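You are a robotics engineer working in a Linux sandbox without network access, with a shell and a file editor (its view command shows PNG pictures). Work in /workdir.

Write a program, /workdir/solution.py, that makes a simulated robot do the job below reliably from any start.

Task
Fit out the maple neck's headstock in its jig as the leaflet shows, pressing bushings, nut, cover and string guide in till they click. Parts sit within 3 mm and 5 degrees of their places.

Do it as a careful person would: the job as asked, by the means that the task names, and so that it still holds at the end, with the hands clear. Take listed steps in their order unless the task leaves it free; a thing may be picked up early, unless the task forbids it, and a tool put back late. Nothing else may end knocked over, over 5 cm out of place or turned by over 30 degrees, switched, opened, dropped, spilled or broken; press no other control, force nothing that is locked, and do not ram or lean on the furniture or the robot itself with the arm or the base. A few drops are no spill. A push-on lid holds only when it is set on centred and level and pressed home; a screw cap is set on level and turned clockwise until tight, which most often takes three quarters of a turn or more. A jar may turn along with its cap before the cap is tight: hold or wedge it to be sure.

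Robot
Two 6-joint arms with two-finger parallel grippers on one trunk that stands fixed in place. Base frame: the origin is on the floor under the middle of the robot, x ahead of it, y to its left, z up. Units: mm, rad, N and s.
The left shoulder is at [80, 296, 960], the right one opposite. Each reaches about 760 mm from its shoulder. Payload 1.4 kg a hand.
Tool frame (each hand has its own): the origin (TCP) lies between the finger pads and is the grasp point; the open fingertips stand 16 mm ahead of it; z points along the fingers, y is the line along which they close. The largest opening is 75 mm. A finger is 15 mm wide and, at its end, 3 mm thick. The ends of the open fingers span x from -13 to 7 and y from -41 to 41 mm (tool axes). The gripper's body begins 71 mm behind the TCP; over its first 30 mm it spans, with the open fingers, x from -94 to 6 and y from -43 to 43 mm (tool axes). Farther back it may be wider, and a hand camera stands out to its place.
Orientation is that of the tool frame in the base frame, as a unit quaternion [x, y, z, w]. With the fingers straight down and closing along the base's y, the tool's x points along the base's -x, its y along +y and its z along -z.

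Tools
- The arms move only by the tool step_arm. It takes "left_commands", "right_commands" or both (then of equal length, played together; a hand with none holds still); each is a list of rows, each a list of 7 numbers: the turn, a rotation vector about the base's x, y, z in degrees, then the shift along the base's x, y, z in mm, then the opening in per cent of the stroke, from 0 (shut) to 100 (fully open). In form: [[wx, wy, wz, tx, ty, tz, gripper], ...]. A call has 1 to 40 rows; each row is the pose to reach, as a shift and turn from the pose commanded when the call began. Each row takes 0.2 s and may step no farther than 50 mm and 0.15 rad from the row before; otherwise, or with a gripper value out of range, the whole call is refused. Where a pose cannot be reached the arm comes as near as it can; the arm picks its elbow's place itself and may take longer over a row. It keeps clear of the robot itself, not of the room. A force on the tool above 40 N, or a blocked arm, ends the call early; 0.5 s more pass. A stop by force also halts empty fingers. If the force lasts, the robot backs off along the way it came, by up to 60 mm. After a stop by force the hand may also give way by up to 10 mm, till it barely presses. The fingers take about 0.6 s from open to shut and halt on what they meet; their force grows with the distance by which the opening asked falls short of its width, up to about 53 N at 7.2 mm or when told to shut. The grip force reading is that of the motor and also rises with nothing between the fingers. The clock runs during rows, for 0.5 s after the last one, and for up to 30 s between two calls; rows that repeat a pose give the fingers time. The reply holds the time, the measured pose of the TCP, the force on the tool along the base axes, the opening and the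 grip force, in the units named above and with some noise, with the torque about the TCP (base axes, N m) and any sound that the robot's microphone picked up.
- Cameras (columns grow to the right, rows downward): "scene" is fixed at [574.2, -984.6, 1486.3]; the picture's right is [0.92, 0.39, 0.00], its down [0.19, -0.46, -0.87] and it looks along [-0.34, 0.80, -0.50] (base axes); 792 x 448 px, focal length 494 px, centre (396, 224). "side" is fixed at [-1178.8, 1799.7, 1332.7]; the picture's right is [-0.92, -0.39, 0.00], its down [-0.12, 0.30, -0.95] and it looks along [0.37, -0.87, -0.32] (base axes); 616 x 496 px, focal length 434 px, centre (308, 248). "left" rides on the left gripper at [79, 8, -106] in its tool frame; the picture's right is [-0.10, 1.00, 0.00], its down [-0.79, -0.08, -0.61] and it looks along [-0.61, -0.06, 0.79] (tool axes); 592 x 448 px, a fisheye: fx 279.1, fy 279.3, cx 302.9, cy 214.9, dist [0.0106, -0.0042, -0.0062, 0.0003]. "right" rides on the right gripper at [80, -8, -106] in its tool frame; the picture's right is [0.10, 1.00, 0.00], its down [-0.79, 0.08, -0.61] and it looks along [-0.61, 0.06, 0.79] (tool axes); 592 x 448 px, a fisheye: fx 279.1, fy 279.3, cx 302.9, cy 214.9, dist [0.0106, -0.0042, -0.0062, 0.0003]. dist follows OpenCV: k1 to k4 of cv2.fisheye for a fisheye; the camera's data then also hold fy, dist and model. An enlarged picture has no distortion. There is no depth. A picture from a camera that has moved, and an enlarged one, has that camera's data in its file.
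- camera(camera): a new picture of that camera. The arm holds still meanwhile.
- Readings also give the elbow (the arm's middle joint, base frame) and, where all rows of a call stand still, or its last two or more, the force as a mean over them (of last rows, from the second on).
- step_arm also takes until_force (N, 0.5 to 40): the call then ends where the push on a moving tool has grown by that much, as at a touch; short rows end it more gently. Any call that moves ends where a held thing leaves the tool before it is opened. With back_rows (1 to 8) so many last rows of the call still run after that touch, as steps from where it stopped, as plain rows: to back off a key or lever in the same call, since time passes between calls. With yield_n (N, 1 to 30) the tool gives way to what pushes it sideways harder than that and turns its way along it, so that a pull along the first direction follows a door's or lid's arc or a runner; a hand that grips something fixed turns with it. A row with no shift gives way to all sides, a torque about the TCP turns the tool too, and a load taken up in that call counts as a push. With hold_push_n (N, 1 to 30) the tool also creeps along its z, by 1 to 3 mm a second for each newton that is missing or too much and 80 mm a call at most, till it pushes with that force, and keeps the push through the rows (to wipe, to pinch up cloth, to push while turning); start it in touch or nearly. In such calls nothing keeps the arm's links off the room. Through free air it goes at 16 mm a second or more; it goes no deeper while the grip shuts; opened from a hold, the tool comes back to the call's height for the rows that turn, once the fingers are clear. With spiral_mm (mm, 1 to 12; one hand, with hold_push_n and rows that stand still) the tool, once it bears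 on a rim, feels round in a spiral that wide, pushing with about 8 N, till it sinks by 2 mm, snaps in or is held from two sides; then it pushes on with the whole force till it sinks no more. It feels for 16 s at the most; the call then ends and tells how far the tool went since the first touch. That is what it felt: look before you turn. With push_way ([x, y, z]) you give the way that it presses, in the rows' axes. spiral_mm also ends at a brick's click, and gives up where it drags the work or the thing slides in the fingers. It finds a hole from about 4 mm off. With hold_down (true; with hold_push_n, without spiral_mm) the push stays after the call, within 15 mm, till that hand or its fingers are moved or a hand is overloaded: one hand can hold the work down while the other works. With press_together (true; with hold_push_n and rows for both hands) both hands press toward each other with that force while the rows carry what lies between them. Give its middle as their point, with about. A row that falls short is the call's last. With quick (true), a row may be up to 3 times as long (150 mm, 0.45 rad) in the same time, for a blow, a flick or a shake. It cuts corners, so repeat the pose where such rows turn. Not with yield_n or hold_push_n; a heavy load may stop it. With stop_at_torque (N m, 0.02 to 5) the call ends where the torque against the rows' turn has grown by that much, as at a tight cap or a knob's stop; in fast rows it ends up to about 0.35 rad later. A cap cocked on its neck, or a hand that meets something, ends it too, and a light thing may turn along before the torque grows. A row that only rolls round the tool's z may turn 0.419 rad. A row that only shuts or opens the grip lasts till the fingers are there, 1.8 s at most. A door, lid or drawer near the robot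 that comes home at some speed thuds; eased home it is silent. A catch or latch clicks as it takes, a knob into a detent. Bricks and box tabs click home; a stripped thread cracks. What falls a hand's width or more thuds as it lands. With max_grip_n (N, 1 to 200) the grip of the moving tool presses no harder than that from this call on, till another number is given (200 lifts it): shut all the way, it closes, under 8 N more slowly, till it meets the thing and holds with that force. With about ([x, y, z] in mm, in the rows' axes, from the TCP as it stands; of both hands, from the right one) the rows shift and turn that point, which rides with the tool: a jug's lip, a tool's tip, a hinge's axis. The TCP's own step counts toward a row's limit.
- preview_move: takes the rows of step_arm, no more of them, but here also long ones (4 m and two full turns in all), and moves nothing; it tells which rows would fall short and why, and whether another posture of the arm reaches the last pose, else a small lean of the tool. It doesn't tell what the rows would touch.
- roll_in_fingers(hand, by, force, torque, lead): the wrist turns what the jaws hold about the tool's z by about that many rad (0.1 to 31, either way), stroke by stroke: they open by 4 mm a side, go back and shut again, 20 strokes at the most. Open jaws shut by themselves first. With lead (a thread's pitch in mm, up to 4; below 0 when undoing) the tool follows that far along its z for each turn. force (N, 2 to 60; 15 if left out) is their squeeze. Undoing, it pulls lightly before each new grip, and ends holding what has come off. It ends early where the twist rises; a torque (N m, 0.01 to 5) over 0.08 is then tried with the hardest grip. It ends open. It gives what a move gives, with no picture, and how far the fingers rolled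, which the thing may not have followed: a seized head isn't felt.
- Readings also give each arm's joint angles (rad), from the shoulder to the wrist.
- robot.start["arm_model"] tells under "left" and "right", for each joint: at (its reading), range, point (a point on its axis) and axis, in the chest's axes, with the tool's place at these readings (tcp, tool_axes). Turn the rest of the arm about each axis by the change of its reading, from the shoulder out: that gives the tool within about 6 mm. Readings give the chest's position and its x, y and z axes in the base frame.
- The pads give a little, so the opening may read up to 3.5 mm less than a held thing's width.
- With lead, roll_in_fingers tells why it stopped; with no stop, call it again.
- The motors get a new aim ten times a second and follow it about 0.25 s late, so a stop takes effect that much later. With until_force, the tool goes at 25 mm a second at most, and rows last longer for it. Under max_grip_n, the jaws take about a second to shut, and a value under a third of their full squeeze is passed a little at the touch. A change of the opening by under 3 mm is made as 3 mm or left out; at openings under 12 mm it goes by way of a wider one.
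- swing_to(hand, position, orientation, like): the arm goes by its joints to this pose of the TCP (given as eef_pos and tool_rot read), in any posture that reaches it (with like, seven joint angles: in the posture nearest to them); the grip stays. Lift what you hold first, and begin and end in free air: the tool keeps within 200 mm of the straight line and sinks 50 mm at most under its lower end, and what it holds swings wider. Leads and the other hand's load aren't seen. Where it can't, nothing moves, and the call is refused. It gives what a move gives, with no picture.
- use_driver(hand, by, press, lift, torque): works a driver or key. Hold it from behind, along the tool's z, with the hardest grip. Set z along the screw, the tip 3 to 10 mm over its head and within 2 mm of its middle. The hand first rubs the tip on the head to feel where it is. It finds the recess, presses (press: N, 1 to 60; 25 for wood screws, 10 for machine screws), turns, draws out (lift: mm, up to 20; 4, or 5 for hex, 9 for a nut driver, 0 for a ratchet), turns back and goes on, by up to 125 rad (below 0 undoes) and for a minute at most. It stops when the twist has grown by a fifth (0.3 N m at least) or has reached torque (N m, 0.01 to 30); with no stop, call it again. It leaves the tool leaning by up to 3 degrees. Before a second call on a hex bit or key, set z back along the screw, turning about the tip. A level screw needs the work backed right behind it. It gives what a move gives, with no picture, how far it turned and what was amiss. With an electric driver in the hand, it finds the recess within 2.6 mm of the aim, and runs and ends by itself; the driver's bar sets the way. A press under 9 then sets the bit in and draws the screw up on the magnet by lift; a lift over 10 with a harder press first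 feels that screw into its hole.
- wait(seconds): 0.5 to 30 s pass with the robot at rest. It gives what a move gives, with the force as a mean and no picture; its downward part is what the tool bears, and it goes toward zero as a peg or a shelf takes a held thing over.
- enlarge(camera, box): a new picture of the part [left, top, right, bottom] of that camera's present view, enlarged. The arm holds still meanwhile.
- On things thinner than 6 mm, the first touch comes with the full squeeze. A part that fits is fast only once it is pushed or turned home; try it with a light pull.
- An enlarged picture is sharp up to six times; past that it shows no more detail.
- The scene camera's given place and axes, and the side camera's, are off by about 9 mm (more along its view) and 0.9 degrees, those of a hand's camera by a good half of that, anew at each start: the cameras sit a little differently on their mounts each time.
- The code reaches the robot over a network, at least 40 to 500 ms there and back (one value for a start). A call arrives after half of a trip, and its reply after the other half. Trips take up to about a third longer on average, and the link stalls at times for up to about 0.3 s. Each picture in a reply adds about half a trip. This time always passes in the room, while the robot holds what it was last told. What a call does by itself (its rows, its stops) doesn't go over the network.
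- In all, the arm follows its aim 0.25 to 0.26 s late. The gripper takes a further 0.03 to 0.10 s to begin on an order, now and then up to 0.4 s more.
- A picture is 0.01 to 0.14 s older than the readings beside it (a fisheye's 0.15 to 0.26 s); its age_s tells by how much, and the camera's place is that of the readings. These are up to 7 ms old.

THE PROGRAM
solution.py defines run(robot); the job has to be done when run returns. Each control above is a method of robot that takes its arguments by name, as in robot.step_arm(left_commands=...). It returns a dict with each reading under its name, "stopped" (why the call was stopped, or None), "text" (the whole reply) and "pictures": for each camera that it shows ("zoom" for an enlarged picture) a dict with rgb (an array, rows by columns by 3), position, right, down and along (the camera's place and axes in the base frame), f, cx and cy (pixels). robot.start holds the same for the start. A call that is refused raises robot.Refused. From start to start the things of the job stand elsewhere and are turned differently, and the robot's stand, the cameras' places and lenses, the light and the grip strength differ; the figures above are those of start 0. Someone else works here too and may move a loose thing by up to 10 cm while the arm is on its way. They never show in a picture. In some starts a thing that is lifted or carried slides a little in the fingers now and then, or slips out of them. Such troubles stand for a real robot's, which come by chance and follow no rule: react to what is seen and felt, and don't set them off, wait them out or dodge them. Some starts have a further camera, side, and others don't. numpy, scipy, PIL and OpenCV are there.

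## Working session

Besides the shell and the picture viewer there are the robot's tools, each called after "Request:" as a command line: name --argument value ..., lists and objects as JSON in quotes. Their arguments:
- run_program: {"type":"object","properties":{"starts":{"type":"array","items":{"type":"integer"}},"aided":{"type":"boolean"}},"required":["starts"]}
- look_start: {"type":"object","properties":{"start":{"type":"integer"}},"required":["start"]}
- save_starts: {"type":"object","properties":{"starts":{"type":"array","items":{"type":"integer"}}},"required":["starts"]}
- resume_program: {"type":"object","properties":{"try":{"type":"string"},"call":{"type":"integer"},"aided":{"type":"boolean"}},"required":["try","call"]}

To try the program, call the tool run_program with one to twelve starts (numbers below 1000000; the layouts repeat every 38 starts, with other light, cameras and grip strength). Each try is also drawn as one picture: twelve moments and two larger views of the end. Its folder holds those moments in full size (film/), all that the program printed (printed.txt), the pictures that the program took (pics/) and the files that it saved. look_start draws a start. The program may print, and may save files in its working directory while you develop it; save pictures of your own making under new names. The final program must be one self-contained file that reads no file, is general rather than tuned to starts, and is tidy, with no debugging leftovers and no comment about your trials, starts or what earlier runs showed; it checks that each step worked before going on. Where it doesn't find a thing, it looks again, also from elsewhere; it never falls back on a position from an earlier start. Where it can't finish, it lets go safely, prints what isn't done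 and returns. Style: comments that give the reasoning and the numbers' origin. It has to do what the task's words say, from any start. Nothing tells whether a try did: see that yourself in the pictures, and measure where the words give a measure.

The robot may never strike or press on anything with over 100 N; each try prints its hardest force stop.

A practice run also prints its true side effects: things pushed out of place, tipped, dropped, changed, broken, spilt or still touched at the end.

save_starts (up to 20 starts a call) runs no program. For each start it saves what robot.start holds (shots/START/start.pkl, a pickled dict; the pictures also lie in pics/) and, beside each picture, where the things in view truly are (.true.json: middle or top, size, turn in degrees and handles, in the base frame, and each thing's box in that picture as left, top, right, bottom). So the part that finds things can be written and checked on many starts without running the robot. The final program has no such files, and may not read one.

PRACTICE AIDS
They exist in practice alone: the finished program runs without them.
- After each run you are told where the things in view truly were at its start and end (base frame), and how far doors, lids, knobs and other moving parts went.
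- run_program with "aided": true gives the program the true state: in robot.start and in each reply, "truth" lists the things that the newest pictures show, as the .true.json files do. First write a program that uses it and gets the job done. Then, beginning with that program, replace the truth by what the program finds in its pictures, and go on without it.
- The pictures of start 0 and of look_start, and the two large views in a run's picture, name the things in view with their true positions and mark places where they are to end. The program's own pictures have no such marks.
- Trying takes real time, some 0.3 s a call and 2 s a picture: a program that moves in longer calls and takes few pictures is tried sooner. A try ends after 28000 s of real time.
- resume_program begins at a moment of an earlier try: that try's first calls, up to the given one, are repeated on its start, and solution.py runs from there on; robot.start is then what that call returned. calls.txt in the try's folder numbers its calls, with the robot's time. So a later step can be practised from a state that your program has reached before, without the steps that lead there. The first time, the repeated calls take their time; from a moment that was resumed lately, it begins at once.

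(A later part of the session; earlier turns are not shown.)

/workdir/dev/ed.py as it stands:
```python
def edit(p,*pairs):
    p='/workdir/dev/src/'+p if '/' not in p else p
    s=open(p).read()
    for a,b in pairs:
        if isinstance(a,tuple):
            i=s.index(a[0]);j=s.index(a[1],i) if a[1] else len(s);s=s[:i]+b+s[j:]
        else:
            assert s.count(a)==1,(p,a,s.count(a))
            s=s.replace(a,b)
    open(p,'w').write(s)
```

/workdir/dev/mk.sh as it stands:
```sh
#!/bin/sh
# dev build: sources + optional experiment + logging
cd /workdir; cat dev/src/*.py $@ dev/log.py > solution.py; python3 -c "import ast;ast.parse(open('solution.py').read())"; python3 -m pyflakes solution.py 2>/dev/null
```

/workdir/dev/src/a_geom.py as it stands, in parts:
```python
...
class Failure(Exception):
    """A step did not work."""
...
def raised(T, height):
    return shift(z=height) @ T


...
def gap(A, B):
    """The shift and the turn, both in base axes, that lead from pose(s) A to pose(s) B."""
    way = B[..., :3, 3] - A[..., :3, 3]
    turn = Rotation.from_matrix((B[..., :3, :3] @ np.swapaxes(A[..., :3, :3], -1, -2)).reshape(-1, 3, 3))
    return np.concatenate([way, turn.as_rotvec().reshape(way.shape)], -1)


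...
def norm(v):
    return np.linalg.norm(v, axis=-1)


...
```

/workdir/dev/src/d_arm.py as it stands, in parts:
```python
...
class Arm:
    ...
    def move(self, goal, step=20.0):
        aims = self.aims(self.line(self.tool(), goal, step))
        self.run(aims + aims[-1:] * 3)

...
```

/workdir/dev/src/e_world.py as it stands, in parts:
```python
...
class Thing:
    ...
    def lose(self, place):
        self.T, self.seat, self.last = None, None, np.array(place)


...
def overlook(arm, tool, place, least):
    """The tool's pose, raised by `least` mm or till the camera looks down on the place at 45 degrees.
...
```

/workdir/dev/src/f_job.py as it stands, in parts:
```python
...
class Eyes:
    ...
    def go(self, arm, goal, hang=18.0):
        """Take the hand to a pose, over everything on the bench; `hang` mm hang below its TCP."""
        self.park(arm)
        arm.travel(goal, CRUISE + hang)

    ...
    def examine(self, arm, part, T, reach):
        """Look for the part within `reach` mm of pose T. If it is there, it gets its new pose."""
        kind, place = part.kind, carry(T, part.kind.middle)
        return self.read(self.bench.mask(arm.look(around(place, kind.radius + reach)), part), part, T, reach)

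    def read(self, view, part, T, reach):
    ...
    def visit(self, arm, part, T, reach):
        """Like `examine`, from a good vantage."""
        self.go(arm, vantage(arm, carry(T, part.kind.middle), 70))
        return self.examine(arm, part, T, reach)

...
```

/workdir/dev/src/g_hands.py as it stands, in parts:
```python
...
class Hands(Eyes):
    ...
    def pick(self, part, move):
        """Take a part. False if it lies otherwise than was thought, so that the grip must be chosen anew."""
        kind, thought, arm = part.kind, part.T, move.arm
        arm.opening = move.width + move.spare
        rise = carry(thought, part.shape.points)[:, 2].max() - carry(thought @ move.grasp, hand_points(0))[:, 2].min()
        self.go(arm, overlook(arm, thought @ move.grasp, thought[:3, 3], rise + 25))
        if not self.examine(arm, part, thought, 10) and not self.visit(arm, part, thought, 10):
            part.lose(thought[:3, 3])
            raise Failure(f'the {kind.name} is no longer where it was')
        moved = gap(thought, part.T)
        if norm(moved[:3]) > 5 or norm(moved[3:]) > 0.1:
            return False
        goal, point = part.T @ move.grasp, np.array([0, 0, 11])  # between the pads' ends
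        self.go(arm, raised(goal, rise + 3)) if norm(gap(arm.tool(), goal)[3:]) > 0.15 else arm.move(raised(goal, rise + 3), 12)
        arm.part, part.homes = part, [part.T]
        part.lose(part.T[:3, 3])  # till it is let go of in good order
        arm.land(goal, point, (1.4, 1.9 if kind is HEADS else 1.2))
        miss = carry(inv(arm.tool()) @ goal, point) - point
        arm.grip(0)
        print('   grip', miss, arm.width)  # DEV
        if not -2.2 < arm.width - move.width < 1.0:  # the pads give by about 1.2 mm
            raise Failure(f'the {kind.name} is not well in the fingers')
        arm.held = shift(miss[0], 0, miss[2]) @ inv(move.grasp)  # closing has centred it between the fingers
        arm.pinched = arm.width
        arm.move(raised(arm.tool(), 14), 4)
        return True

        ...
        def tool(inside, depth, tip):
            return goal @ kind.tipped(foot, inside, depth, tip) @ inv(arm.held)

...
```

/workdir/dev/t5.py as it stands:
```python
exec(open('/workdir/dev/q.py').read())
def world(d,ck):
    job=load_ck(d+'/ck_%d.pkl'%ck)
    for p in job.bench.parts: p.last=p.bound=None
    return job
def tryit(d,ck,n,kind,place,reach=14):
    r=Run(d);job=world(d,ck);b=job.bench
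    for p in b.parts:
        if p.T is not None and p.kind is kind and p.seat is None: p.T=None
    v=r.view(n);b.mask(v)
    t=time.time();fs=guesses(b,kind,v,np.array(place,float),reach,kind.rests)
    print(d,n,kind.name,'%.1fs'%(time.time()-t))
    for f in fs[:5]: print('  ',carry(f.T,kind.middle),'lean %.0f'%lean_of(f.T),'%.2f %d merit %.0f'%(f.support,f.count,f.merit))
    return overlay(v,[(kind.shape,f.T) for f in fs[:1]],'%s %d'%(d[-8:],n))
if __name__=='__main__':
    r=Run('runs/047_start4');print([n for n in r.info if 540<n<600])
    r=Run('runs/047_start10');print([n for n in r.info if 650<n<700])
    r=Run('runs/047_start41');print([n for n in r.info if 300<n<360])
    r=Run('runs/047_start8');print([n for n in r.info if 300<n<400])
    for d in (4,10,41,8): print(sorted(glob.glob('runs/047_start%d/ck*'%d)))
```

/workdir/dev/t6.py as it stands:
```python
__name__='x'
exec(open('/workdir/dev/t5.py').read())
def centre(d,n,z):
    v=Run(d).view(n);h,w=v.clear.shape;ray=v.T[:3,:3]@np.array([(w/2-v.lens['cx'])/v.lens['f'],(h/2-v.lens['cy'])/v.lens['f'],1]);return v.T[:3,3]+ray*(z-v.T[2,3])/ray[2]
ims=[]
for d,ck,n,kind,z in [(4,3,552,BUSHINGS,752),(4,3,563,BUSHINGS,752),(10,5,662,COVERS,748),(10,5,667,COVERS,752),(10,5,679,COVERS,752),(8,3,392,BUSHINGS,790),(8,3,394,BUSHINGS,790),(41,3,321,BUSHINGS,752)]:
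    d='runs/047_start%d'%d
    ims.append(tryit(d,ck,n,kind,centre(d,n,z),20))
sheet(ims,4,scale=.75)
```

```bash
cd /workdir; python3 - <<'E'
exec(open('/workdir/dev/ed.py').read())
edit('g_hands.py',
(("        self.go(arm, overlook(arm","        moved = gap"),'''        above = overlook(arm, thought @ move.grasp, thought[:3, 3], rise + 25)
        self.go(arm, above)
        if not self.examine(arm, part, thought, 10):
            if not self.visit(arm, part, thought, 10):
                part.lose(thought[:3, 3])
                raise Failure(f'the {kind.name} is no longer where it was')
            self.go(arm, above)
'''),
("        self.go(arm, raised(goal, rise + 3)) if norm(gap(arm.tool(), goal)[3:]) > 0.15 else arm.move(raised(goal, rise + 3), 12)\n","        arm.move(raised(goal, rise + 3), 12)\n"))
E
sed -i 's/p.last=p.bound=None/p.last=None;p.homes=[]/; s/    return job$/    job.bench.whim=0;job.bench.dice=np.random.default_rng(0)\n    return job/' dev/t5.py; python3 dev/t6.py | grep -A2 runs; sh dev/mk.sh;  sed -n '/checkpoint 3/,/checkpoint 4/p' runs/049_start5/dev.txt | grep -B22 -A8 MISHAP | cut -c1-170; sed -n '/checkpoint 3/,/checkpoint 4/p' runs/049_start4/dev.txt | grep -B8 -A12 MISHAP | cut -c1-170
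```

```text
runs/047_start4 552 bushing 0.3s
   [362.04   1.71 745.86] lean 69 0.93 207 merit 177
   [363.28  -0.8  747.01] lean 87 0.54 205 merit 15
--
runs/047_start4 563 bushing 0.3s
   [361.13   2.68 745.96] lean 69 0.99 200 merit 198
   [361.16   2.71 745.83] lean 69 0.99 199 merit 197
--
runs/047_start10 662 truss rod cover 1.2s
   [355.58 -30.01 745.94] lean 39 0.88 208 merit 158
   [353.17 -28.42 748.61] lean 39 0.62 230 merit 56
--
runs/047_start10 667 truss rod cover 0.9s
   [355.02 -30.03 745.97] lean 38 1.00 197 merit 197
   [352.57 -30.05 751.72] lean 85 0.68 269 merit 97
--
runs/047_start10 679 truss rod cover 0.7s
   [355.93 -30.23 745.98] lean 38 1.00 187 merit 187
   [354.69 -30.44 746.14] lean 15 0.53 187 merit 13
--
runs/047_start8 392 bushing 0.5s
   [ 467.61 -309.42  789.25] lean 0 0.93 167 merit 143
   [ 469.62 -308.57  791.48] lean 180 0.64 118 merit 32
--
runs/047_start8 394 bushing 0.2s
   [ 479.84 -265.96  789.24] lean 0 0.79 122 merit 70
   [ 482.8  -266.25  791.18] lean 58 0.72 144 merit 62
--
runs/047_start41 321 bushing 0.5s
   [498.4  364.42 756.23] lean 0 0.97 156 merit 146
   [500.98 364.4  758.23] lean 51 0.74 178 merit 84
   touch  [ 3.22  2.24 -2.86] [ 0.25 11.7  -0.18]
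   slide  [-1.95 -0.52 -2.13] [-0.53 12.    0.15]
   right  [ -1.94   0.7  -10.78] [0.09 0.35 0.39]
   sink   [-1.01  0.84 -9.92] [-0.11  0.11  0.03]
   thread [-0.72  0.7   3.17  0.25  0.1  -0.1 ]
   thread [-0.73  0.34  2.89  0.18  0.21  0.44]
   line [ 0.96  0.84 -0.05  0.12  0.15 -0.05] 0.99 76
   see bushing [ 504.93 -206.25  780.35    0.05    0.12 -118.81] 0.94 94
   land 3 [-0.63 -0.42 -0.18] [-0.75  0.88 -1.04]
   press 9 [ 3.37  0.61 -2.19] False tilt 0
   press 14 [ 3.45  0.81 -3.01] False tilt 0
   #431 heard: snap
   press 19 [ 3.38  0.64 -4.85] True tilt 0
   line [ 0.86  1.25 -0.46 -0.02  0.18  0.19] 1.00 89
   seated bushing [ 0.42 -0.09 -0.02  0.61 -0.71  0.  ] 0.96 55
move bushing [423.47 334.09 751.76   0.     0.07   1.12] cost 1.34 left [ 308.61   -2.41  739.46   -0.     -0.   -105.  ] False tilt 5 lean 0
   see bushing [423.1  335.   751.76  -0.06   0.12   1.11] 0.97 157
   land 3 [ 0.75 -1.26 -1.37] [-0.56 -0.34  0.35]
   grip [ 0.86 -1.26  1.3 ] 13.0
   held [ 0.47  0.66  0.   -2.21 -0.13  0.  ] 0.95 103
move bushing [ 308.41   -1.53  739.46   -0.     -0.   -105.  ] cost 0.07 right [ 506.65 -244.23  778.31    0.04    0.06 -133.8 ] True tilt 5 lean 0
   see bushing [ 307.3     5.4   739.46    0.      0.   -105.  ] 0.00 155
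MISHAP the bushing is no longer where it was
scan right [308.41  -1.53 740.  ] 10
   hint [308.41  -1.53 746.  ] [([288.0, -17.0, 746.0], 180, 0.0), ([327.0, 10.0, 744.0], 0, 0.0)]
   hint [343.41  -1.53 746.  ] [([347.0, -18.0, 746.0], 180, 0.0), ([361.0, -17.0, 744.0], 0, 0.0)]
   hint [325.91  28.78 746.  ] [([339.0, 47.0, 746.0], 180, 0.0), ([345.0, 48.0, 746.0], 71, 0.0)]
   hint [290.91  28.78 746.  ] [([277.0, 43.0, 746.0], 180, 0.0), ([276.0, 10.0, 747.0], 90, 0.0)]
   hint [273.41  -1.53 746.  ] [([254.0, -17.0, 748.0], 102, 0.42), ([288.0, -7.0, 746.0], 180, 0.0)]
   hint [290.91 -31.84 746.  ] [([289.0, -26.0, 746.0], 180, 0.0), ([276.0, -12.0, 747.0], 90, 0.0)]
   hint [325.91 -31.84 746.  ] [([344.0, -20.0, 746.0], 180, 0.0), ([344.0, -28.0, 744.0], 0, 0.0)]
   press 14 [-4.16  0.66 -4.22] False tilt 20
   press 19 [-4.63  0.62 -5.98] False tilt 20
   #359 heard: snap
   press 25 [-4.84  0.74 -8.33] True tilt 20
   line [ 1.54 -0.31  0.97 -0.29  0.04  0.08] 0.96 133
   seated bushing [-0.04 -0.13 -0.07  0.21  1.08  0.  ] 1.00 49
move bushing [494.36 242.95 751.76   0.01   0.01  -1.39] cost 1.56 left [361.14   7.41 739.39   0.     0.   -45.  ] False tilt 5 lean 0
   see bushing [487.73 247.39 751.76   0.01   0.01  -1.39] 0.04 158
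MISHAP the bushing is no longer where it was
scan left [494.36 242.95 740.  ] 10
   hint [494.36 242.95 757.78] [([480.0, 249.0, 758.0], 180, 0.1), ([477.0, 222.0, 759.0], 88, 0.29)]
   hint [529.36 242.95 746.  ] [([537.0, 239.0, 746.0], 180, 0.14), ([535.0, 230.0, 746.0], 69, 0.28)]
   hint [511.86 273.26 746.  ] [([487.0, 284.0, 758.0], 180, 0.0), ([492.0, 280.0, 758.0], 66, 0.27)]
   hint [476.86 273.26 757.78] [([479.0, 283.0, 759.0], 95, 0.14), ([474.0, 285.0, 756.0], 0, 0.09)]
   hint [459.36 242.95 746.  ] [([456.0, 223.0, 746.0], 72, 0.46), ([460.0, 261.0, 746.0], 180, 0.01)]
   hint [476.86 212.64 757.78] [([478.0, 217.0, 756.0], 0, 0.9), ([476.0, 217.0, 761.0], 121, 0.79)]
   inspect bushing [478.64 216.71 751.99  -0.02  -0.01   0.  ] [479.25 217.02 751.99  -0.07   0.03  -0.  ] lean 0 0.98 0.96
move bushing [483.33 276.89 751.77  -0.02   0.07  -1.38] cost 1.58 left [361.14   7.41 739.39   0.     0.   -75.  ] False tilt 5 lean 0
   see bushing [483.43 277.01 751.77  -0.05   0.17  -1.38] 0.96 155
   land 2 [ 1.03 -0.38 -0.03] [-0.33 -0.49 -0.88]
   grip [-0.72 -0.83  0.08] 12.9
```

Request:
run_program --starts '[4,8,10,38,40,41,44,46,47,49,51,55]' --aided true

```text
start 4: the program ran to its end; ended at 1343 s after 727 calls; force stops 0; side effects: none; picture: runs/050_start4/film.png
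truly, at the start (base frame, mm): fretted maple neck middle [380.0, 52.0, 753.0], turned -90.0 degrees; gold machine head middle [493.0, 11.0, 760.0], turned 142.0 degrees; gold machine head middle [469.0, -43.0, 760.0], turned -100.0 degrees; gold machine head middle [463.0, -97.0, 760.0], turned -88.0 degrees; gold machine head middle [312.0, -87.0, 760.0], turned 175.0 degrees; gold machine head middle [419.0, -328.0, 760.0], turned 145.0 degrees; gold machine head middle [474.0, -198.0, 760.0], turned 96.0 degrees; gold bushing middle [483.0, 404.0, 757.0], turned -85.0 degrees; gold bushing middle [476.0, 371.0, 757.0], turned -101.0 degrees; gold bushing middle [483.0, 320.0, 757.0], turned -92.0 degrees; gold bushing middle [475.0, 289.0, 757.0], turned -90.0 degrees; gold bushing middle [487.0, 255.0, 757.0], turned -93.0 degrees; gold bushing middle [475.0, 215.0, 757.0], turned -90.0 degrees; truss rod cover middle [475.0, 165.0, 753.0], turned -90.0 degrees; silver string guide middle [475.0, 123.0, 753.0], turned -90.0 degrees; white string nut middle [475.0, 87.0, 757.0], turned -90.0 degrees
truly, at the end (base frame, mm): fretted maple neck middle [575.0, 52.0, 784.0], turned -90.0 degrees; gold machine head middle [541.0, -241.0, 777.0], turned 90.0 degrees; gold machine head middle [609.0, -203.0, 777.0], turned -90.0 degrees; gold machine head middle [609.0, -165.0, 777.0], turned -90.0 degrees; gold machine head middle [541.0, -203.0, 777.0], turned 90.0 degrees; gold machine head middle [609.0, -241.0, 777.0], turned -90.0 degrees; gold machine head middle [541.0, -165.0, 777.0], turned 90.0 degrees; gold bushing middle [597.0, -165.0, 783.0], turned 167.0 degrees; gold bushing middle [555.0, -241.0, 783.0], turned 168.0 degrees; gold bushing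 middle [555.0, -203.0, 783.0], turned -150.0 degrees; gold bushing middle [555.0, -165.0, 783.0], turned 166.0 degrees; gold bushing middle [597.0, -241.0, 783.0], turned -132.0 degrees; gold bushing middle [597.0, -203.0, 783.0], turned -150.0 degrees; truss rod cover middle [575.0, -127.0, 783.0], turned -90.0 degrees; silver string guide middle [576.0, -184.0, 786.0], turned -119.0 degrees; white string nut middle [575.0, -88.0, 797.0], turned -90.0 degrees
The headstock is fitted out.
calls 727 pics 158 real 1128 s cpu 92 s

start 8: the program ran to its end; ended at 1241 s after 694 calls; force stops 0; side effects: none; picture: runs/050_start8/film.png
truly, at the start (base frame, mm): fretted maple neck middle [273.0, -46.0, 753.0], turned -90.0 degrees; gold machine head middle [366.0, -180.0, 760.0], turned -64.0 degrees; gold machine head middle [350.0, -118.0, 760.0], turned -170.0 degrees; gold machine head middle [296.0, -419.0, 760.0], turned 89.0 degrees; gold machine head middle [363.0, -255.0, 760.0], turned -81.0 degrees; gold machine head middle [373.0, -324.0, 760.0], turned -87.0 degrees; gold machine head middle [515.0, -427.0, 760.0], turned 115.0 degrees; gold bushing middle [385.0, 303.0, 757.0], turned -98.0 degrees; gold bushing middle [364.0, 261.0, 757.0], turned -93.0 degrees; gold bushing middle [375.0, 226.0, 757.0], turned -90.0 degrees; gold bushing middle [363.0, 193.0, 757.0], turned -85.0 degrees; gold bushing middle [383.0, 149.0, 757.0], turned -78.0 degrees; gold bushing middle [375.0, 115.0, 757.0], turned -90.0 degrees; truss rod cover middle [375.0, 65.0, 753.0], turned -90.0 degrees; silver string guide middle [375.0, 23.0, 753.0], turned -90.0 degrees; white string nut middle [375.0, -13.0, 757.0], turned -90.0 degrees
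truly, at the end (base frame, mm): fretted maple neck middle [475.0, -47.0, 784.0], turned -90.0 degrees; gold machine head middle [509.0, -303.0, 777.0], turned -90.0 degrees; gold machine head middle [441.0, -341.0, 777.0], turned 90.0 degrees; gold machine head middle [441.0, -265.0, 777.0], turned 90.0 degrees; gold machine head middle [509.0, -265.0, 777.0], turned -90.0 degrees; gold machine head middle [509.0, -341.0, 777.0], turned -90.0 degrees; gold machine head middle [441.0, -303.0, 777.0], turned 90.0 degrees; gold bushing middle [453.0, -264.0, 783.0], turned 94.0 degrees; gold bushing middle [453.0, -340.0, 783.0], turned 101.0 degrees; gold bushing middle [453.0, -302.0, 783.0], turned 91.0 degrees; gold bushing middle [495.0, -340.0, 783.0], turned -143.0 degrees; gold bushing middle [495.0, -302.0, 783.0], turned -108.0 degrees; gold bushing middle [495.0, -264.0, 783.0], turned -150.0 degrees; truss rod cover middle [474.0, -226.0, 783.0], turned -90.0 degrees; silver string guide middle [474.0, -283.0, 786.0], turned -134.0 degrees; white string nut middle [474.0, -187.0, 797.0], turned -90.0 degrees
The headstock is fitted out.
calls 694 pics 154 real 1132 s cpu 76 s

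start 10: the program ran to its end; ended at 1334 s after 715 calls; force stops 0; side effects: none; picture: runs/050_start10/film.png
truly, at the start (base frame, mm): fretted maple neck middle [378.0, -29.0, 753.0], turned -91.0 degrees; gold machine head middle [512.0, 14.0, 760.0], turned -173.0 degrees; gold machine head middle [463.0, 9.0, 760.0], turned 148.0 degrees; gold machine head middle [480.0, -121.0, 760.0], turned -121.0 degrees; gold machine head middle [479.0, -189.0, 760.0], turned 140.0 degrees; gold machine head middle [465.0, -55.0, 760.0], turned 98.0 degrees; gold machine head middle [601.0, -330.0, 760.0], turned -103.0 degrees; gold bushing middle [475.0, 414.0, 757.0], turned -94.0 degrees; gold bushing middle [488.0, 381.0, 757.0], turned -86.0 degrees; gold bushing middle [472.0, 339.0, 757.0], turned -87.0 degrees; gold bushing middle [483.0, 301.0, 757.0], turned -82.0 degrees; gold bushing middle [469.0, 257.0, 757.0], turned -84.0 degrees; gold bushing middle [486.0, 220.0, 757.0], turned -89.0 degrees; truss rod cover middle [475.0, 165.0, 753.0], turned -90.0 degrees; silver string guide middle [475.0, 123.0, 753.0], turned -90.0 degrees; white string nut middle [475.0, 87.0, 757.0], turned -90.0 degrees
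truly, at the end (base frame, mm): fretted maple neck middle [575.0, 53.0, 784.0], turned -90.0 degrees; gold machine head middle [541.0, -241.0, 777.0], turned 90.0 degrees; gold machine head middle [541.0, -203.0, 777.0], turned 90.0 degrees; gold machine head middle [609.0, -203.0, 777.0], turned -90.0 degrees; gold machine head middle [609.0, -241.0, 777.0], turned -90.0 degrees; gold machine head middle [541.0, -165.0, 777.0], turned 90.0 degrees; gold machine head middle [609.0, -165.0, 777.0], turned -90.0 degrees; gold bushing middle [554.0, -164.0, 783.0], turned 145.0 degrees; gold bushing middle [596.0, -240.0, 783.0], turned -129.0 degrees; gold bushing middle [554.0, -240.0, 783.0], turned -56.0 degrees; gold bushing middle [554.0, -202.0, 783.0], turned -170.0 degrees; gold bushing middle [596.0, -164.0, 783.0], turned -172.0 degrees; gold bushing middle [596.0, -202.0, 783.0], turned -133.0 degrees; truss rod cover middle [575.0, -126.0, 783.0], turned -91.0 degrees; silver string guide middle [575.0, -183.0, 786.0], turned -119.0 degrees; white string nut middle [575.0, -88.0, 797.0], turned -90.0 degrees
The headstock is fitted out.
calls 715 pics 148 real 1108 s cpu 88 s

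start 38: the program ran to its end; ended at 1428 s after 788 calls; force stops 0; side effects: none; picture: runs/050_start38/film.png
truly, at the start (base frame, mm): fretted maple neck middle [406.0, 137.0, 753.0], turned -90.0 degrees; gold machine head middle [500.0, 94.0, 760.0], turned -75.0 degrees; gold machine head middle [508.0, 4.0, 760.0], turned -113.0 degrees; gold machine head middle [575.0, -28.0, 760.0], turned 179.0 degrees; gold machine head middle [534.0, -140.0, 760.0], turned -105.0 degrees; gold machine head middle [704.0, -242.0, 760.0], turned -175.0 degrees; gold machine head middle [530.0, -186.0, 760.0], turned 97.0 degrees; gold bushing middle [537.0, 444.0, 757.0], turned -85.0 degrees; gold bushing middle [525.0, 413.0, 757.0], turned -90.0 degrees; gold bushing middle [525.0, 376.0, 757.0], turned -90.0 degrees; gold bushing middle [535.0, 343.0, 757.0], turned -84.0 degrees; gold bushing middle [523.0, 311.0, 757.0], turned -77.0 degrees; gold bushing middle [514.0, 262.0, 757.0], turned -92.0 degrees; truss rod cover middle [525.0, 215.0, 753.0], turned -90.0 degrees; silver string guide middle [525.0, 173.0, 753.0], turned -90.0 degrees; black lead middle [440.0, -395.0, 743.0]
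truly, at the end (base frame, mm): fretted maple neck middle [624.0, 103.0, 784.0], turned -90.0 degrees; gold machine head middle [659.0, -152.0, 777.0], turned -90.0 degrees; gold machine head middle [659.0, -190.0, 777.0], turned -90.0 degrees; gold machine head middle [591.0, -152.0, 777.0], turned 90.0 degrees; gold machine head middle [659.0, -114.0, 777.0], turned -90.0 degrees; gold machine head middle [591.0, -190.0, 777.0], turned 90.0 degrees; gold machine head middle [591.0, -114.0, 777.0], turned 90.0 degrees; gold bushing middle [603.0, -152.0, 783.0], turned -129.0 degrees; gold bushing middle [645.0, -114.0, 783.0], turned 179.0 degrees; gold bushing middle [645.0, -190.0, 783.0], turned 165.0 degrees; gold bushing middle [603.0, -114.0, 783.0], turned -143.0 degrees; gold bushing middle [603.0, -190.0, 783.0], turned -106.0 degrees; gold bushing middle [645.0, -152.0, 783.0], turned -167.0 degrees; truss rod cover middle [624.0, -76.0, 783.0], turned -90.0 degrees; silver string guide middle [624.0, -133.0, 786.0], turned -124.0 degrees; white string nut middle [624.0, -37.0, 797.0], turned -90.0 degrees
The headstock is fitted out.
calls 788 pics 170 real 1240 s cpu 119 s

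start 40: the program ran to its end; ended at 1556 s after 829 calls; force stops 0; side effects: none; picture: runs/050_start40/film.png
truly, at the start (base frame, mm): fretted maple neck middle [417.0, -57.0, 753.0], turned -92.0 degrees; gold machine head middle [565.0, 137.0, 760.0], turned 175.0 degrees; gold machine head middle [543.0, -101.0, 760.0], turned 167.0 degrees; gold machine head middle [512.0, -13.0, 760.0], turned -131.0 degrees; gold machine head middle [555.0, -394.0, 760.0], turned -144.0 degrees; gold machine head middle [543.0, -184.0, 760.0], turned 16.0 degrees; gold machine head middle [536.0, -269.0, 760.0], turned 109.0 degrees; gold bushing middle [511.0, 359.0, 757.0], turned -85.0 degrees; gold bushing middle [531.0, 308.0, 757.0], turned -77.0 degrees; gold bushing middle [526.0, 269.0, 757.0], turned -88.0 degrees; gold bushing middle [525.0, 239.0, 757.0], turned -90.0 degrees; gold bushing middle [535.0, 207.0, 757.0], turned -81.0 degrees; gold bushing middle [528.0, 157.0, 757.0], turned -87.0 degrees; truss rod cover middle [525.0, 115.0, 753.0], turned -90.0 degrees; white string nut middle [525.0, 37.0, 757.0], turned -90.0 degrees
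truly, at the end (base frame, mm): fretted maple neck middle [624.0, 2.0, 784.0], turned -90.0 degrees; gold machine head middle [591.0, -291.0, 777.0], turned 90.0 degrees; gold machine head middle [591.0, -253.0, 777.0], turned 90.0 degrees; gold machine head middle [659.0, -253.0, 777.0], turned -90.0 degrees; gold machine head middle [659.0, -215.0, 777.0], turned -90.0 degrees; gold machine head middle [659.0, -291.0, 777.0], turned -90.0 degrees; gold machine head middle [591.0, -215.0, 777.0], turned 90.0 degrees; gold bushing middle [645.0, -253.0, 783.0], turned -164.0 degrees; gold bushing middle [645.0, -215.0, 783.0], turned -138.0 degrees; gold bushing middle [603.0, -291.0, 783.0], turned -117.0 degrees; gold bushing middle [603.0, -215.0, 783.0], turned -135.0 degrees; gold bushing middle [603.0, -253.0, 783.0], turned -169.0 degrees; gold bushing middle [645.0, -291.0, 783.0], turned -135.0 degrees; truss rod cover middle [624.0, -177.0, 783.0], turned -90.0 degrees; silver string guide middle [624.0, -234.0, 786.0], turned -120.0 degrees; white string nut middle [624.0, -138.0, 797.0], turned -90.0 degrees
The headstock is fitted out.
calls 829 pics 178 real 1339 s cpu 196 s

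start 41: the program ran to its end; ended at 1322 s after 746 calls; force stops 0; side effects: none; picture: runs/050_start41/film.png
truly, at the start (base frame, mm): fretted maple neck middle [415.0, 17.0, 753.0], turned -91.0 degrees; gold machine head middle [540.0, -34.0, 760.0], turned -6.0 degrees; gold machine head middle [502.0, -92.0, 760.0], turned -88.0 degrees; gold machine head middle [507.0, -155.0, 760.0], turned -99.0 degrees; gold machine head middle [531.0, -198.0, 760.0], turned -89.0 degrees; gold machine head middle [550.0, -254.0, 760.0], turned -53.0 degrees; gold machine head middle [515.0, -380.0, 760.0], turned 90.0 degrees; gold bushing middle [512.0, 363.0, 757.0], turned -92.0 degrees; gold bushing middle [523.0, 327.0, 757.0], turned -98.0 degrees; gold bushing middle [530.0, 295.0, 757.0], turned -95.0 degrees; gold bushing middle [525.0, 239.0, 757.0], turned -89.0 degrees; gold bushing middle [514.0, 202.0, 757.0], turned -95.0 degrees; gold bushing middle [533.0, 168.0, 757.0], turned -83.0 degrees; truss rod cover middle [525.0, 115.0, 753.0], turned -90.0 degrees; white string nut middle [525.0, 37.0, 757.0], turned -90.0 degrees; black lead middle [440.0, -495.0, 743.0]
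truly, at the end (base frame, mm): fretted maple neck middle [624.0, 3.0, 784.0], turned -90.0 degrees; gold machine head middle [591.0, -290.0, 777.0], turned 90.0 degrees; gold machine head middle [659.0, -252.0, 777.0], turned -90.0 degrees; gold machine head middle [659.0, -290.0, 777.0], turned -90.0 degrees; gold machine head middle [659.0, -214.0, 777.0], turned -90.0 degrees; gold machine head middle [591.0, -252.0, 777.0], turned 90.0 degrees; gold machine head middle [591.0, -214.0, 777.0], turned 90.0 degrees; gold bushing middle [604.0, -214.0, 783.0], turned -166.0 degrees; gold bushing middle [604.0, -252.0, 783.0], turned 101.0 degrees; gold bushing middle [604.0, -290.0, 783.0], turned -108.0 degrees; gold bushing middle [646.0, -252.0, 783.0], turned 180.0 degrees; gold bushing middle [646.0, -214.0, 783.0], turned 176.0 degrees; gold bushing middle [646.0, -290.0, 783.0], turned 169.0 degrees; truss rod cover middle [624.0, -176.0, 783.0], turned -90.0 degrees; silver string guide middle [625.0, -233.0, 786.0], turned -136.0 degrees; white string nut middle [624.0, -137.0, 797.0], turned -90.0 degrees
The headstock is fitted out.
calls 746 pics 151 real 1154 s cpu 84 s

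start 44: the program ran to its end; ended at 1819 s after 857 calls; force stops 0; side effects: none; picture: runs/050_start44/film.png
truly, at the start (base frame, mm): fretted maple neck middle [424.0, -28.0, 753.0], turned -93.0 degrees; gold machine head middle [522.0, 28.0, 760.0], turned 149.0 degrees; gold machine head middle [536.0, -42.0, 760.0], turned -130.0 degrees; gold machine head middle [535.0, -105.0, 760.0], turned -87.0 degrees; gold machine head middle [522.0, -143.0, 760.0], turned -82.0 degrees; gold machine head middle [605.0, -316.0, 760.0], turned -76.0 degrees; gold machine head middle [535.0, -246.0, 760.0], turned 132.0 degrees; gold bushing middle [517.0, 399.0, 757.0], turned -92.0 degrees; gold bushing middle [511.0, 366.0, 757.0], turned -92.0 degrees; gold bushing middle [532.0, 325.0, 757.0], turned -93.0 degrees; gold bushing middle [525.0, 289.0, 757.0], turned -90.0 degrees; gold bushing middle [525.0, 252.0, 757.0], turned -90.0 degrees; gold bushing middle [513.0, 219.0, 757.0], turned -86.0 degrees; truss rod cover middle [525.0, 165.0, 753.0], turned -90.0 degrees; silver string guide middle [525.0, 123.0, 753.0], turned -90.0 degrees; white string nut middle [525.0, 87.0, 757.0], turned -90.0 degrees
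truly, at the end (base frame, mm): fretted maple neck middle [625.0, 53.0, 784.0], turned -90.0 degrees; gold machine head middle [591.0, -202.0, 777.0], turned 90.0 degrees; gold machine head middle [591.0, -240.0, 777.0], turned 90.0 degrees; gold machine head middle [659.0, -164.0, 777.0], turned -90.0 degrees; gold machine head middle [659.0, -202.0, 777.0], turned -90.0 degrees; gold machine head middle [659.0, -240.0, 777.0], turned -90.0 degrees; gold machine head middle [591.0, -164.0, 777.0], turned 90.0 degrees; gold bushing middle [604.0, -202.0, 783.0], turned 162.0 degrees; gold bushing middle [604.0, -240.0, 783.0], turned 177.0 degrees; gold bushing middle [646.0, -202.0, 783.0], turned 176.0 degrees; gold bushing middle [646.0, -164.0, 783.0], turned -167.0 degrees; gold bushing middle [604.0, -164.0, 783.0], turned -135.0 degrees; gold bushing middle [646.0, -240.0, 783.0], turned -161.0 degrees; truss rod cover middle [625.0, -126.0, 783.0], turned -90.0 degrees; silver string guide middle [625.0, -183.0, 786.0], turned -128.0 degrees; white string nut middle [625.0, -87.0, 797.0], turned -90.0 degrees
The headstock is fitted out.
calls 857 pics 180 real 1350 s cpu 103 s

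start 46: the program ran to its end; ended at 1097 s after 644 calls; force stops 0; side effects: none; picture: runs/050_start46/film.png
truly, at the start (base frame, mm): fretted maple neck middle [273.0, -46.0, 753.0], turned -90.0 degrees; gold machine head middle [366.0, -180.0, 760.0], turned -64.0 degrees; gold machine head middle [350.0, -118.0, 760.0], turned -170.0 degrees; gold machine head middle [296.0, -419.0, 760.0], turned 89.0 degrees; gold machine head middle [363.0, -255.0, 760.0], turned -81.0 degrees; gold machine head middle [373.0, -324.0, 760.0], turned -87.0 degrees; gold machine head middle [515.0, -427.0, 760.0], turned 115.0 degrees; gold bushing middle [385.0, 303.0, 757.0], turned -98.0 degrees; gold bushing middle [364.0, 261.0, 757.0], turned -93.0 degrees; gold bushing middle [375.0, 226.0, 757.0], turned -90.0 degrees; gold bushing middle [363.0, 193.0, 757.0], turned -85.0 degrees; gold bushing middle [383.0, 149.0, 757.0], turned -78.0 degrees; gold bushing middle [375.0, 115.0, 757.0], turned -90.0 degrees; truss rod cover middle [375.0, 65.0, 753.0], turned -90.0 degrees; silver string guide middle [375.0, 23.0, 753.0], turned -90.0 degrees; white string nut middle [375.0, -13.0, 757.0], turned -90.0 degrees
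truly, at the end (base frame, mm): fretted maple neck middle [475.0, -47.0, 784.0], turned -90.0 degrees; gold machine head middle [509.0, -303.0, 777.0], turned -90.0 degrees; gold machine head middle [441.0, -341.0, 777.0], turned 90.0 degrees; gold machine head middle [441.0, -265.0, 777.0], turned 90.0 degrees; gold machine head middle [509.0, -265.0, 777.0], turned -90.0 degrees; gold machine head middle [509.0, -341.0, 777.0], turned -90.0 degrees; gold machine head middle [441.0, -303.0, 777.0], turned 90.0 degrees; gold bushing middle [454.0, -264.0, 783.0], turned 151.0 degrees; gold bushing middle [454.0, -340.0, 783.0], turned 102.0 degrees; gold bushing middle [454.0, -302.0, 783.0], turned 150.0 degrees; gold bushing middle [496.0, -340.0, 783.0], turned -113.0 degrees; gold bushing middle [496.0, -302.0, 783.0], turned -78.0 degrees; gold bushing middle [496.0, -264.0, 783.0], turned -120.0 degrees; truss rod cover middle [475.0, -226.0, 783.0], turned -89.0 degrees; silver string guide middle [475.0, -283.0, 786.0], turned -134.0 degrees; white string nut middle [475.0, -187.0, 797.0], turned -90.0 degrees
The headstock is fitted out.
calls 644 pics 139 real 985 s cpu 68 s

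start 47: the program ran to its end; ended at 10600 s after 6174 calls; force stops 0; side effects: none; picture: runs/050_start47/film.png
truly, at the start (base frame, mm): fretted maple neck middle [277.0, 29.0, 753.0], turned -88.0 degrees; gold machine head middle [418.0, -6.0, 760.0], turned -169.0 degrees; gold machine head middle [376.0, -94.0, 760.0], turned -123.0 degrees; gold machine head middle [293.0, -360.0, 760.0], turned 155.0 degrees; gold machine head middle [377.0, -235.0, 760.0], turned -93.0 degrees; gold machine head middle [411.0, -396.0, 760.0], turned -70.0 degrees; gold machine head middle [386.0, -335.0, 760.0], turned 15.0 degrees; gold bushing middle [383.0, 350.0, 757.0], turned -97.0 degrees; gold bushing middle [361.0, 309.0, 757.0], turned -91.0 degrees; gold bushing middle [375.0, 276.0, 757.0], turned -90.0 degrees; gold bushing middle [367.0, 234.0, 757.0], turned -86.0 degrees; gold bushing middle [367.0, 200.0, 757.0], turned -91.0 degrees; gold bushing middle [375.0, 165.0, 757.0], turned -90.0 degrees; truss rod cover middle [375.0, 115.0, 753.0], turned -90.0 degrees; silver string guide middle [375.0, 73.0, 753.0], turned -90.0 degrees; white string nut middle [375.0, 37.0, 757.0], turned -90.0 degrees
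truly, at the end (base frame, mm): fretted maple neck middle [475.0, 2.0, 784.0], turned -90.0 degrees; gold machine head middle [441.0, -252.0, 777.0], turned 90.0 degrees; gold machine head middle [510.0, -290.0, 777.0], turned -90.0 degrees; gold machine head middle [442.0, -291.0, 777.0], turned 90.0 degrees; gold machine head middle [509.0, -215.0, 777.0], turned -90.0 degrees; gold machine head middle [509.0, -252.0, 777.0], turned -90.0 degrees; gold machine head middle [441.0, -215.0, 777.0], turned 90.0 degrees; gold bushing middle [383.0, 350.0, 757.0], turned -97.0 degrees; gold bushing middle [361.0, 309.0, 757.0], turned -91.0 degrees; gold bushing middle [352.0, -233.0, 745.0], turned -121.0 degrees; gold bushing middle [367.0, 234.0, 757.0], turned -86.0 degrees; gold bushing middle [497.0, -252.0, 784.0], turned -126.0 degrees; gold bushing middle [497.0, -215.0, 783.0], turned -104.0 degrees; truss rod cover middle [375.0, 115.0, 753.0], turned -90.0 degrees; silver string guide middle [375.0, 73.0, 753.0], turned -90.0 degrees; white string nut middle [375.0, 37.0, 757.0], turned -90.0 degrees
Trouble with the bushings: the bushing does not go in.
Trouble with the bushings: the bushing does not go in.
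Trouble with the bushings: the bushing does not go in.
Trouble with the bushings: the bushing does not go in.
Not done: the bushings, the nut, the truss rod cover, the string guide
calls 6174 pics 712 real 8315 s cpu 498 s

start 49: the program ran to its end; ended at 1360 s after 779 calls; force stops 0; side effects: none; picture: runs/050_start49/film.png
truly, at the start (base frame, mm): fretted maple neck middle [317.0, -125.0, 753.0], turned -92.0 degrees; gold machine head middle [441.0, -124.0, 760.0], turned -30.0 degrees; gold machine head middle [395.0, -211.0, 760.0], turned -9.0 degrees; gold machine head middle [449.0, -223.0, 760.0], turned -113.0 degrees; gold machine head middle [430.0, -288.0, 760.0], turned -102.0 degrees; gold machine head middle [421.0, -505.0, 760.0], turned -119.0 degrees; gold machine head middle [409.0, -346.0, 760.0], turned -157.0 degrees; gold bushing middle [434.0, 245.0, 757.0], turned -94.0 degrees; gold bushing middle [425.0, 213.0, 757.0], turned -90.0 degrees; gold bushing middle [425.0, 176.0, 757.0], turned -90.0 degrees; gold bushing middle [425.0, 139.0, 757.0], turned -90.0 degrees; gold bushing middle [419.0, 107.0, 757.0], turned -98.0 degrees; gold bushing middle [432.0, 68.0, 757.0], turned -88.0 degrees; truss rod cover middle [425.0, 15.0, 753.0], turned -90.0 degrees; silver string guide middle [425.0, -27.0, 753.0], turned -90.0 degrees; white string nut middle [425.0, -66.0, 757.0], turned -92.0 degrees
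truly, at the end (base frame, mm): fretted maple neck middle [524.0, -97.0, 784.0], turned -90.0 degrees; gold machine head middle [559.0, -391.0, 777.0], turned -90.0 degrees; gold machine head middle [491.0, -315.0, 777.0], turned 90.0 degrees; gold machine head middle [491.0, -391.0, 777.0], turned 90.0 degrees; gold machine head middle [559.0, -353.0, 777.0], turned -90.0 degrees; gold machine head middle [559.0, -315.0, 777.0], turned -90.0 degrees; gold machine head middle [491.0, -353.0, 777.0], turned 90.0 degrees; gold bushing middle [503.0, -352.0, 783.0], turned -168.0 degrees; gold bushing middle [503.0, -314.0, 783.0], turned 168.0 degrees; gold bushing middle [545.0, -390.0, 783.0], turned -120.0 degrees; gold bushing middle [545.0, -352.0, 783.0], turned -178.0 degrees; gold bushing middle [503.0, -390.0, 783.0], turned -74.0 degrees; gold bushing middle [545.0, -314.0, 783.0], turned -88.0 degrees; truss rod cover middle [524.0, -276.0, 783.0], turned -89.0 degrees; silver string guide middle [524.0, -333.0, 786.0], turned -121.0 degrees; white string nut middle [524.0, -237.0, 797.0], turned -90.0 degrees
The headstock is fitted out.
calls 779 pics 174 real 1192 s cpu 87 s

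start 51: the program ran to its end; ended at 1446 s after 731 calls; force stops 0; side effects: none; picture: runs/050_start51/film.png
truly, at the start (base frame, mm): fretted maple neck middle [414.0, -51.0, 753.0], turned -89.0 degrees; gold machine head middle [527.0, -97.0, 760.0], turned 174.0 degrees; gold machine head middle [500.0, -150.0, 760.0], turned -94.0 degrees; gold machine head middle [562.0, -196.0, 763.0], turned -47.0 degrees; gold machine head middle [500.0, -240.0, 760.0], turned 26.0 degrees; gold machine head middle [529.0, -347.0, 760.0], turned -31.0 degrees; gold machine head middle [446.0, -434.0, 760.0], turned 117.0 degrees; gold bushing middle [516.0, 293.0, 757.0], turned -89.0 degrees; gold bushing middle [525.0, 263.0, 757.0], turned -90.0 degrees; gold bushing middle [533.0, 227.0, 757.0], turned -98.0 degrees; gold bushing middle [525.0, 189.0, 757.0], turned -90.0 degrees; gold bushing middle [525.0, 152.0, 757.0], turned -90.0 degrees; gold bushing middle [538.0, 111.0, 757.0], turned -93.0 degrees; truss rod cover middle [525.0, 65.0, 753.0], turned -90.0 degrees; silver string guide middle [525.0, 23.0, 753.0], turned -90.0 degrees; white string nut middle [525.0, -13.0, 757.0], turned -90.0 degrees
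truly, at the end (base frame, mm): fretted maple neck middle [624.0, -48.0, 784.0], turned -90.0 degrees; gold machine head middle [591.0, -303.0, 777.0], turned 90.0 degrees; gold machine head middle [659.0, -265.0, 777.0], turned -90.0 degrees; gold machine head middle [591.0, -341.0, 777.0], turned 90.0 degrees; gold machine head middle [659.0, -341.0, 777.0], turned -90.0 degrees; gold machine head middle [659.0, -303.0, 777.0], turned -90.0 degrees; gold machine head middle [591.0, -265.0, 777.0], turned 90.0 degrees; gold bushing middle [603.0, -303.0, 783.0], turned 165.0 degrees; gold bushing middle [603.0, -265.0, 783.0], turned -150.0 degrees; gold bushing middle [645.0, -341.0, 783.0], turned 175.0 degrees; gold bushing middle [645.0, -265.0, 783.0], turned -151.0 degrees; gold bushing middle [645.0, -303.0, 783.0], turned -165.0 degrees; gold bushing middle [603.0, -341.0, 783.0], turned -168.0 degrees; truss rod cover middle [624.0, -227.0, 783.0], turned -90.0 degrees; silver string guide middle [624.0, -284.0, 786.0], turned -120.0 degrees; white string nut middle [624.0, -188.0, 797.0], turned -90.0 degrees
The headstock is fitted out.
calls 731 pics 150 real 1154 s cpu 81 s

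start 55: the program ran to its end; ended at 1490 s after 742 calls; force stops 0; side effects: none; picture: runs/050_start55/film.png
truly, at the start (base frame, mm): fretted maple neck middle [433.0, -63.0, 753.0], turned -90.0 degrees; gold machine head middle [532.0, -236.0, 760.0], turned -67.0 degrees; gold machine head middle [528.0, -143.0, 760.0], turned 123.0 degrees; gold machine head middle [370.0, -122.0, 760.0], turned -177.0 degrees; gold machine head middle [448.0, -451.0, 760.0], turned -64.0 degrees; gold machine head middle [664.0, -429.0, 760.0], turned -55.0 degrees; gold machine head middle [551.0, -362.0, 760.0], turned 125.0 degrees; gold bushing middle [518.0, 301.0, 757.0], turned -88.0 degrees; gold bushing middle [523.0, 270.0, 757.0], turned -88.0 degrees; gold bushing middle [513.0, 239.0, 757.0], turned -82.0 degrees; gold bushing middle [537.0, 201.0, 757.0], turned -92.0 degrees; gold bushing middle [525.0, 152.0, 757.0], turned -90.0 degrees; gold bushing middle [512.0, 108.0, 757.0], turned -93.0 degrees; truss rod cover middle [525.0, 65.0, 753.0], turned -90.0 degrees; silver string guide middle [525.0, 23.0, 753.0], turned -90.0 degrees; white string nut middle [525.0, -13.0, 757.0], turned -90.0 degrees
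truly, at the end (base frame, mm): fretted maple neck middle [624.0, -48.0, 784.0], turned -90.0 degrees; gold machine head middle [659.0, -265.0, 777.0], turned -90.0 degrees; gold machine head middle [591.0, -265.0, 777.0], turned 90.0 degrees; gold machine head middle [591.0, -341.0, 777.0], turned 90.0 degrees; gold machine head middle [659.0, -303.0, 777.0], turned -90.0 degrees; gold machine head middle [659.0, -341.0, 777.0], turned -90.0 degrees; gold machine head middle [591.0, -303.0, 777.0], turned 90.0 degrees; gold bushing middle [603.0, -265.0, 783.0], turned -148.0 degrees; gold bushing middle [603.0, -341.0, 783.0], turned -117.0 degrees; gold bushing middle [603.0, -303.0, 783.0], turned -112.0 degrees; gold bushing middle [645.0, -341.0, 783.0], turned 150.0 degrees; gold bushing middle [645.0, -303.0, 783.0], turned 165.0 degrees; gold bushing middle [645.0, -265.0, 783.0], turned -122.0 degrees; truss rod cover middle [624.0, -227.0, 783.0], turned -90.0 degrees; silver string guide middle [624.0, -284.0, 786.0], turned -120.0 degrees; white string nut middle [624.0, -188.0, 797.0], turned -90.0 degrees
The headstock is fitted out.
calls 742 pics 150 real 1163 s cpu 75 s
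```

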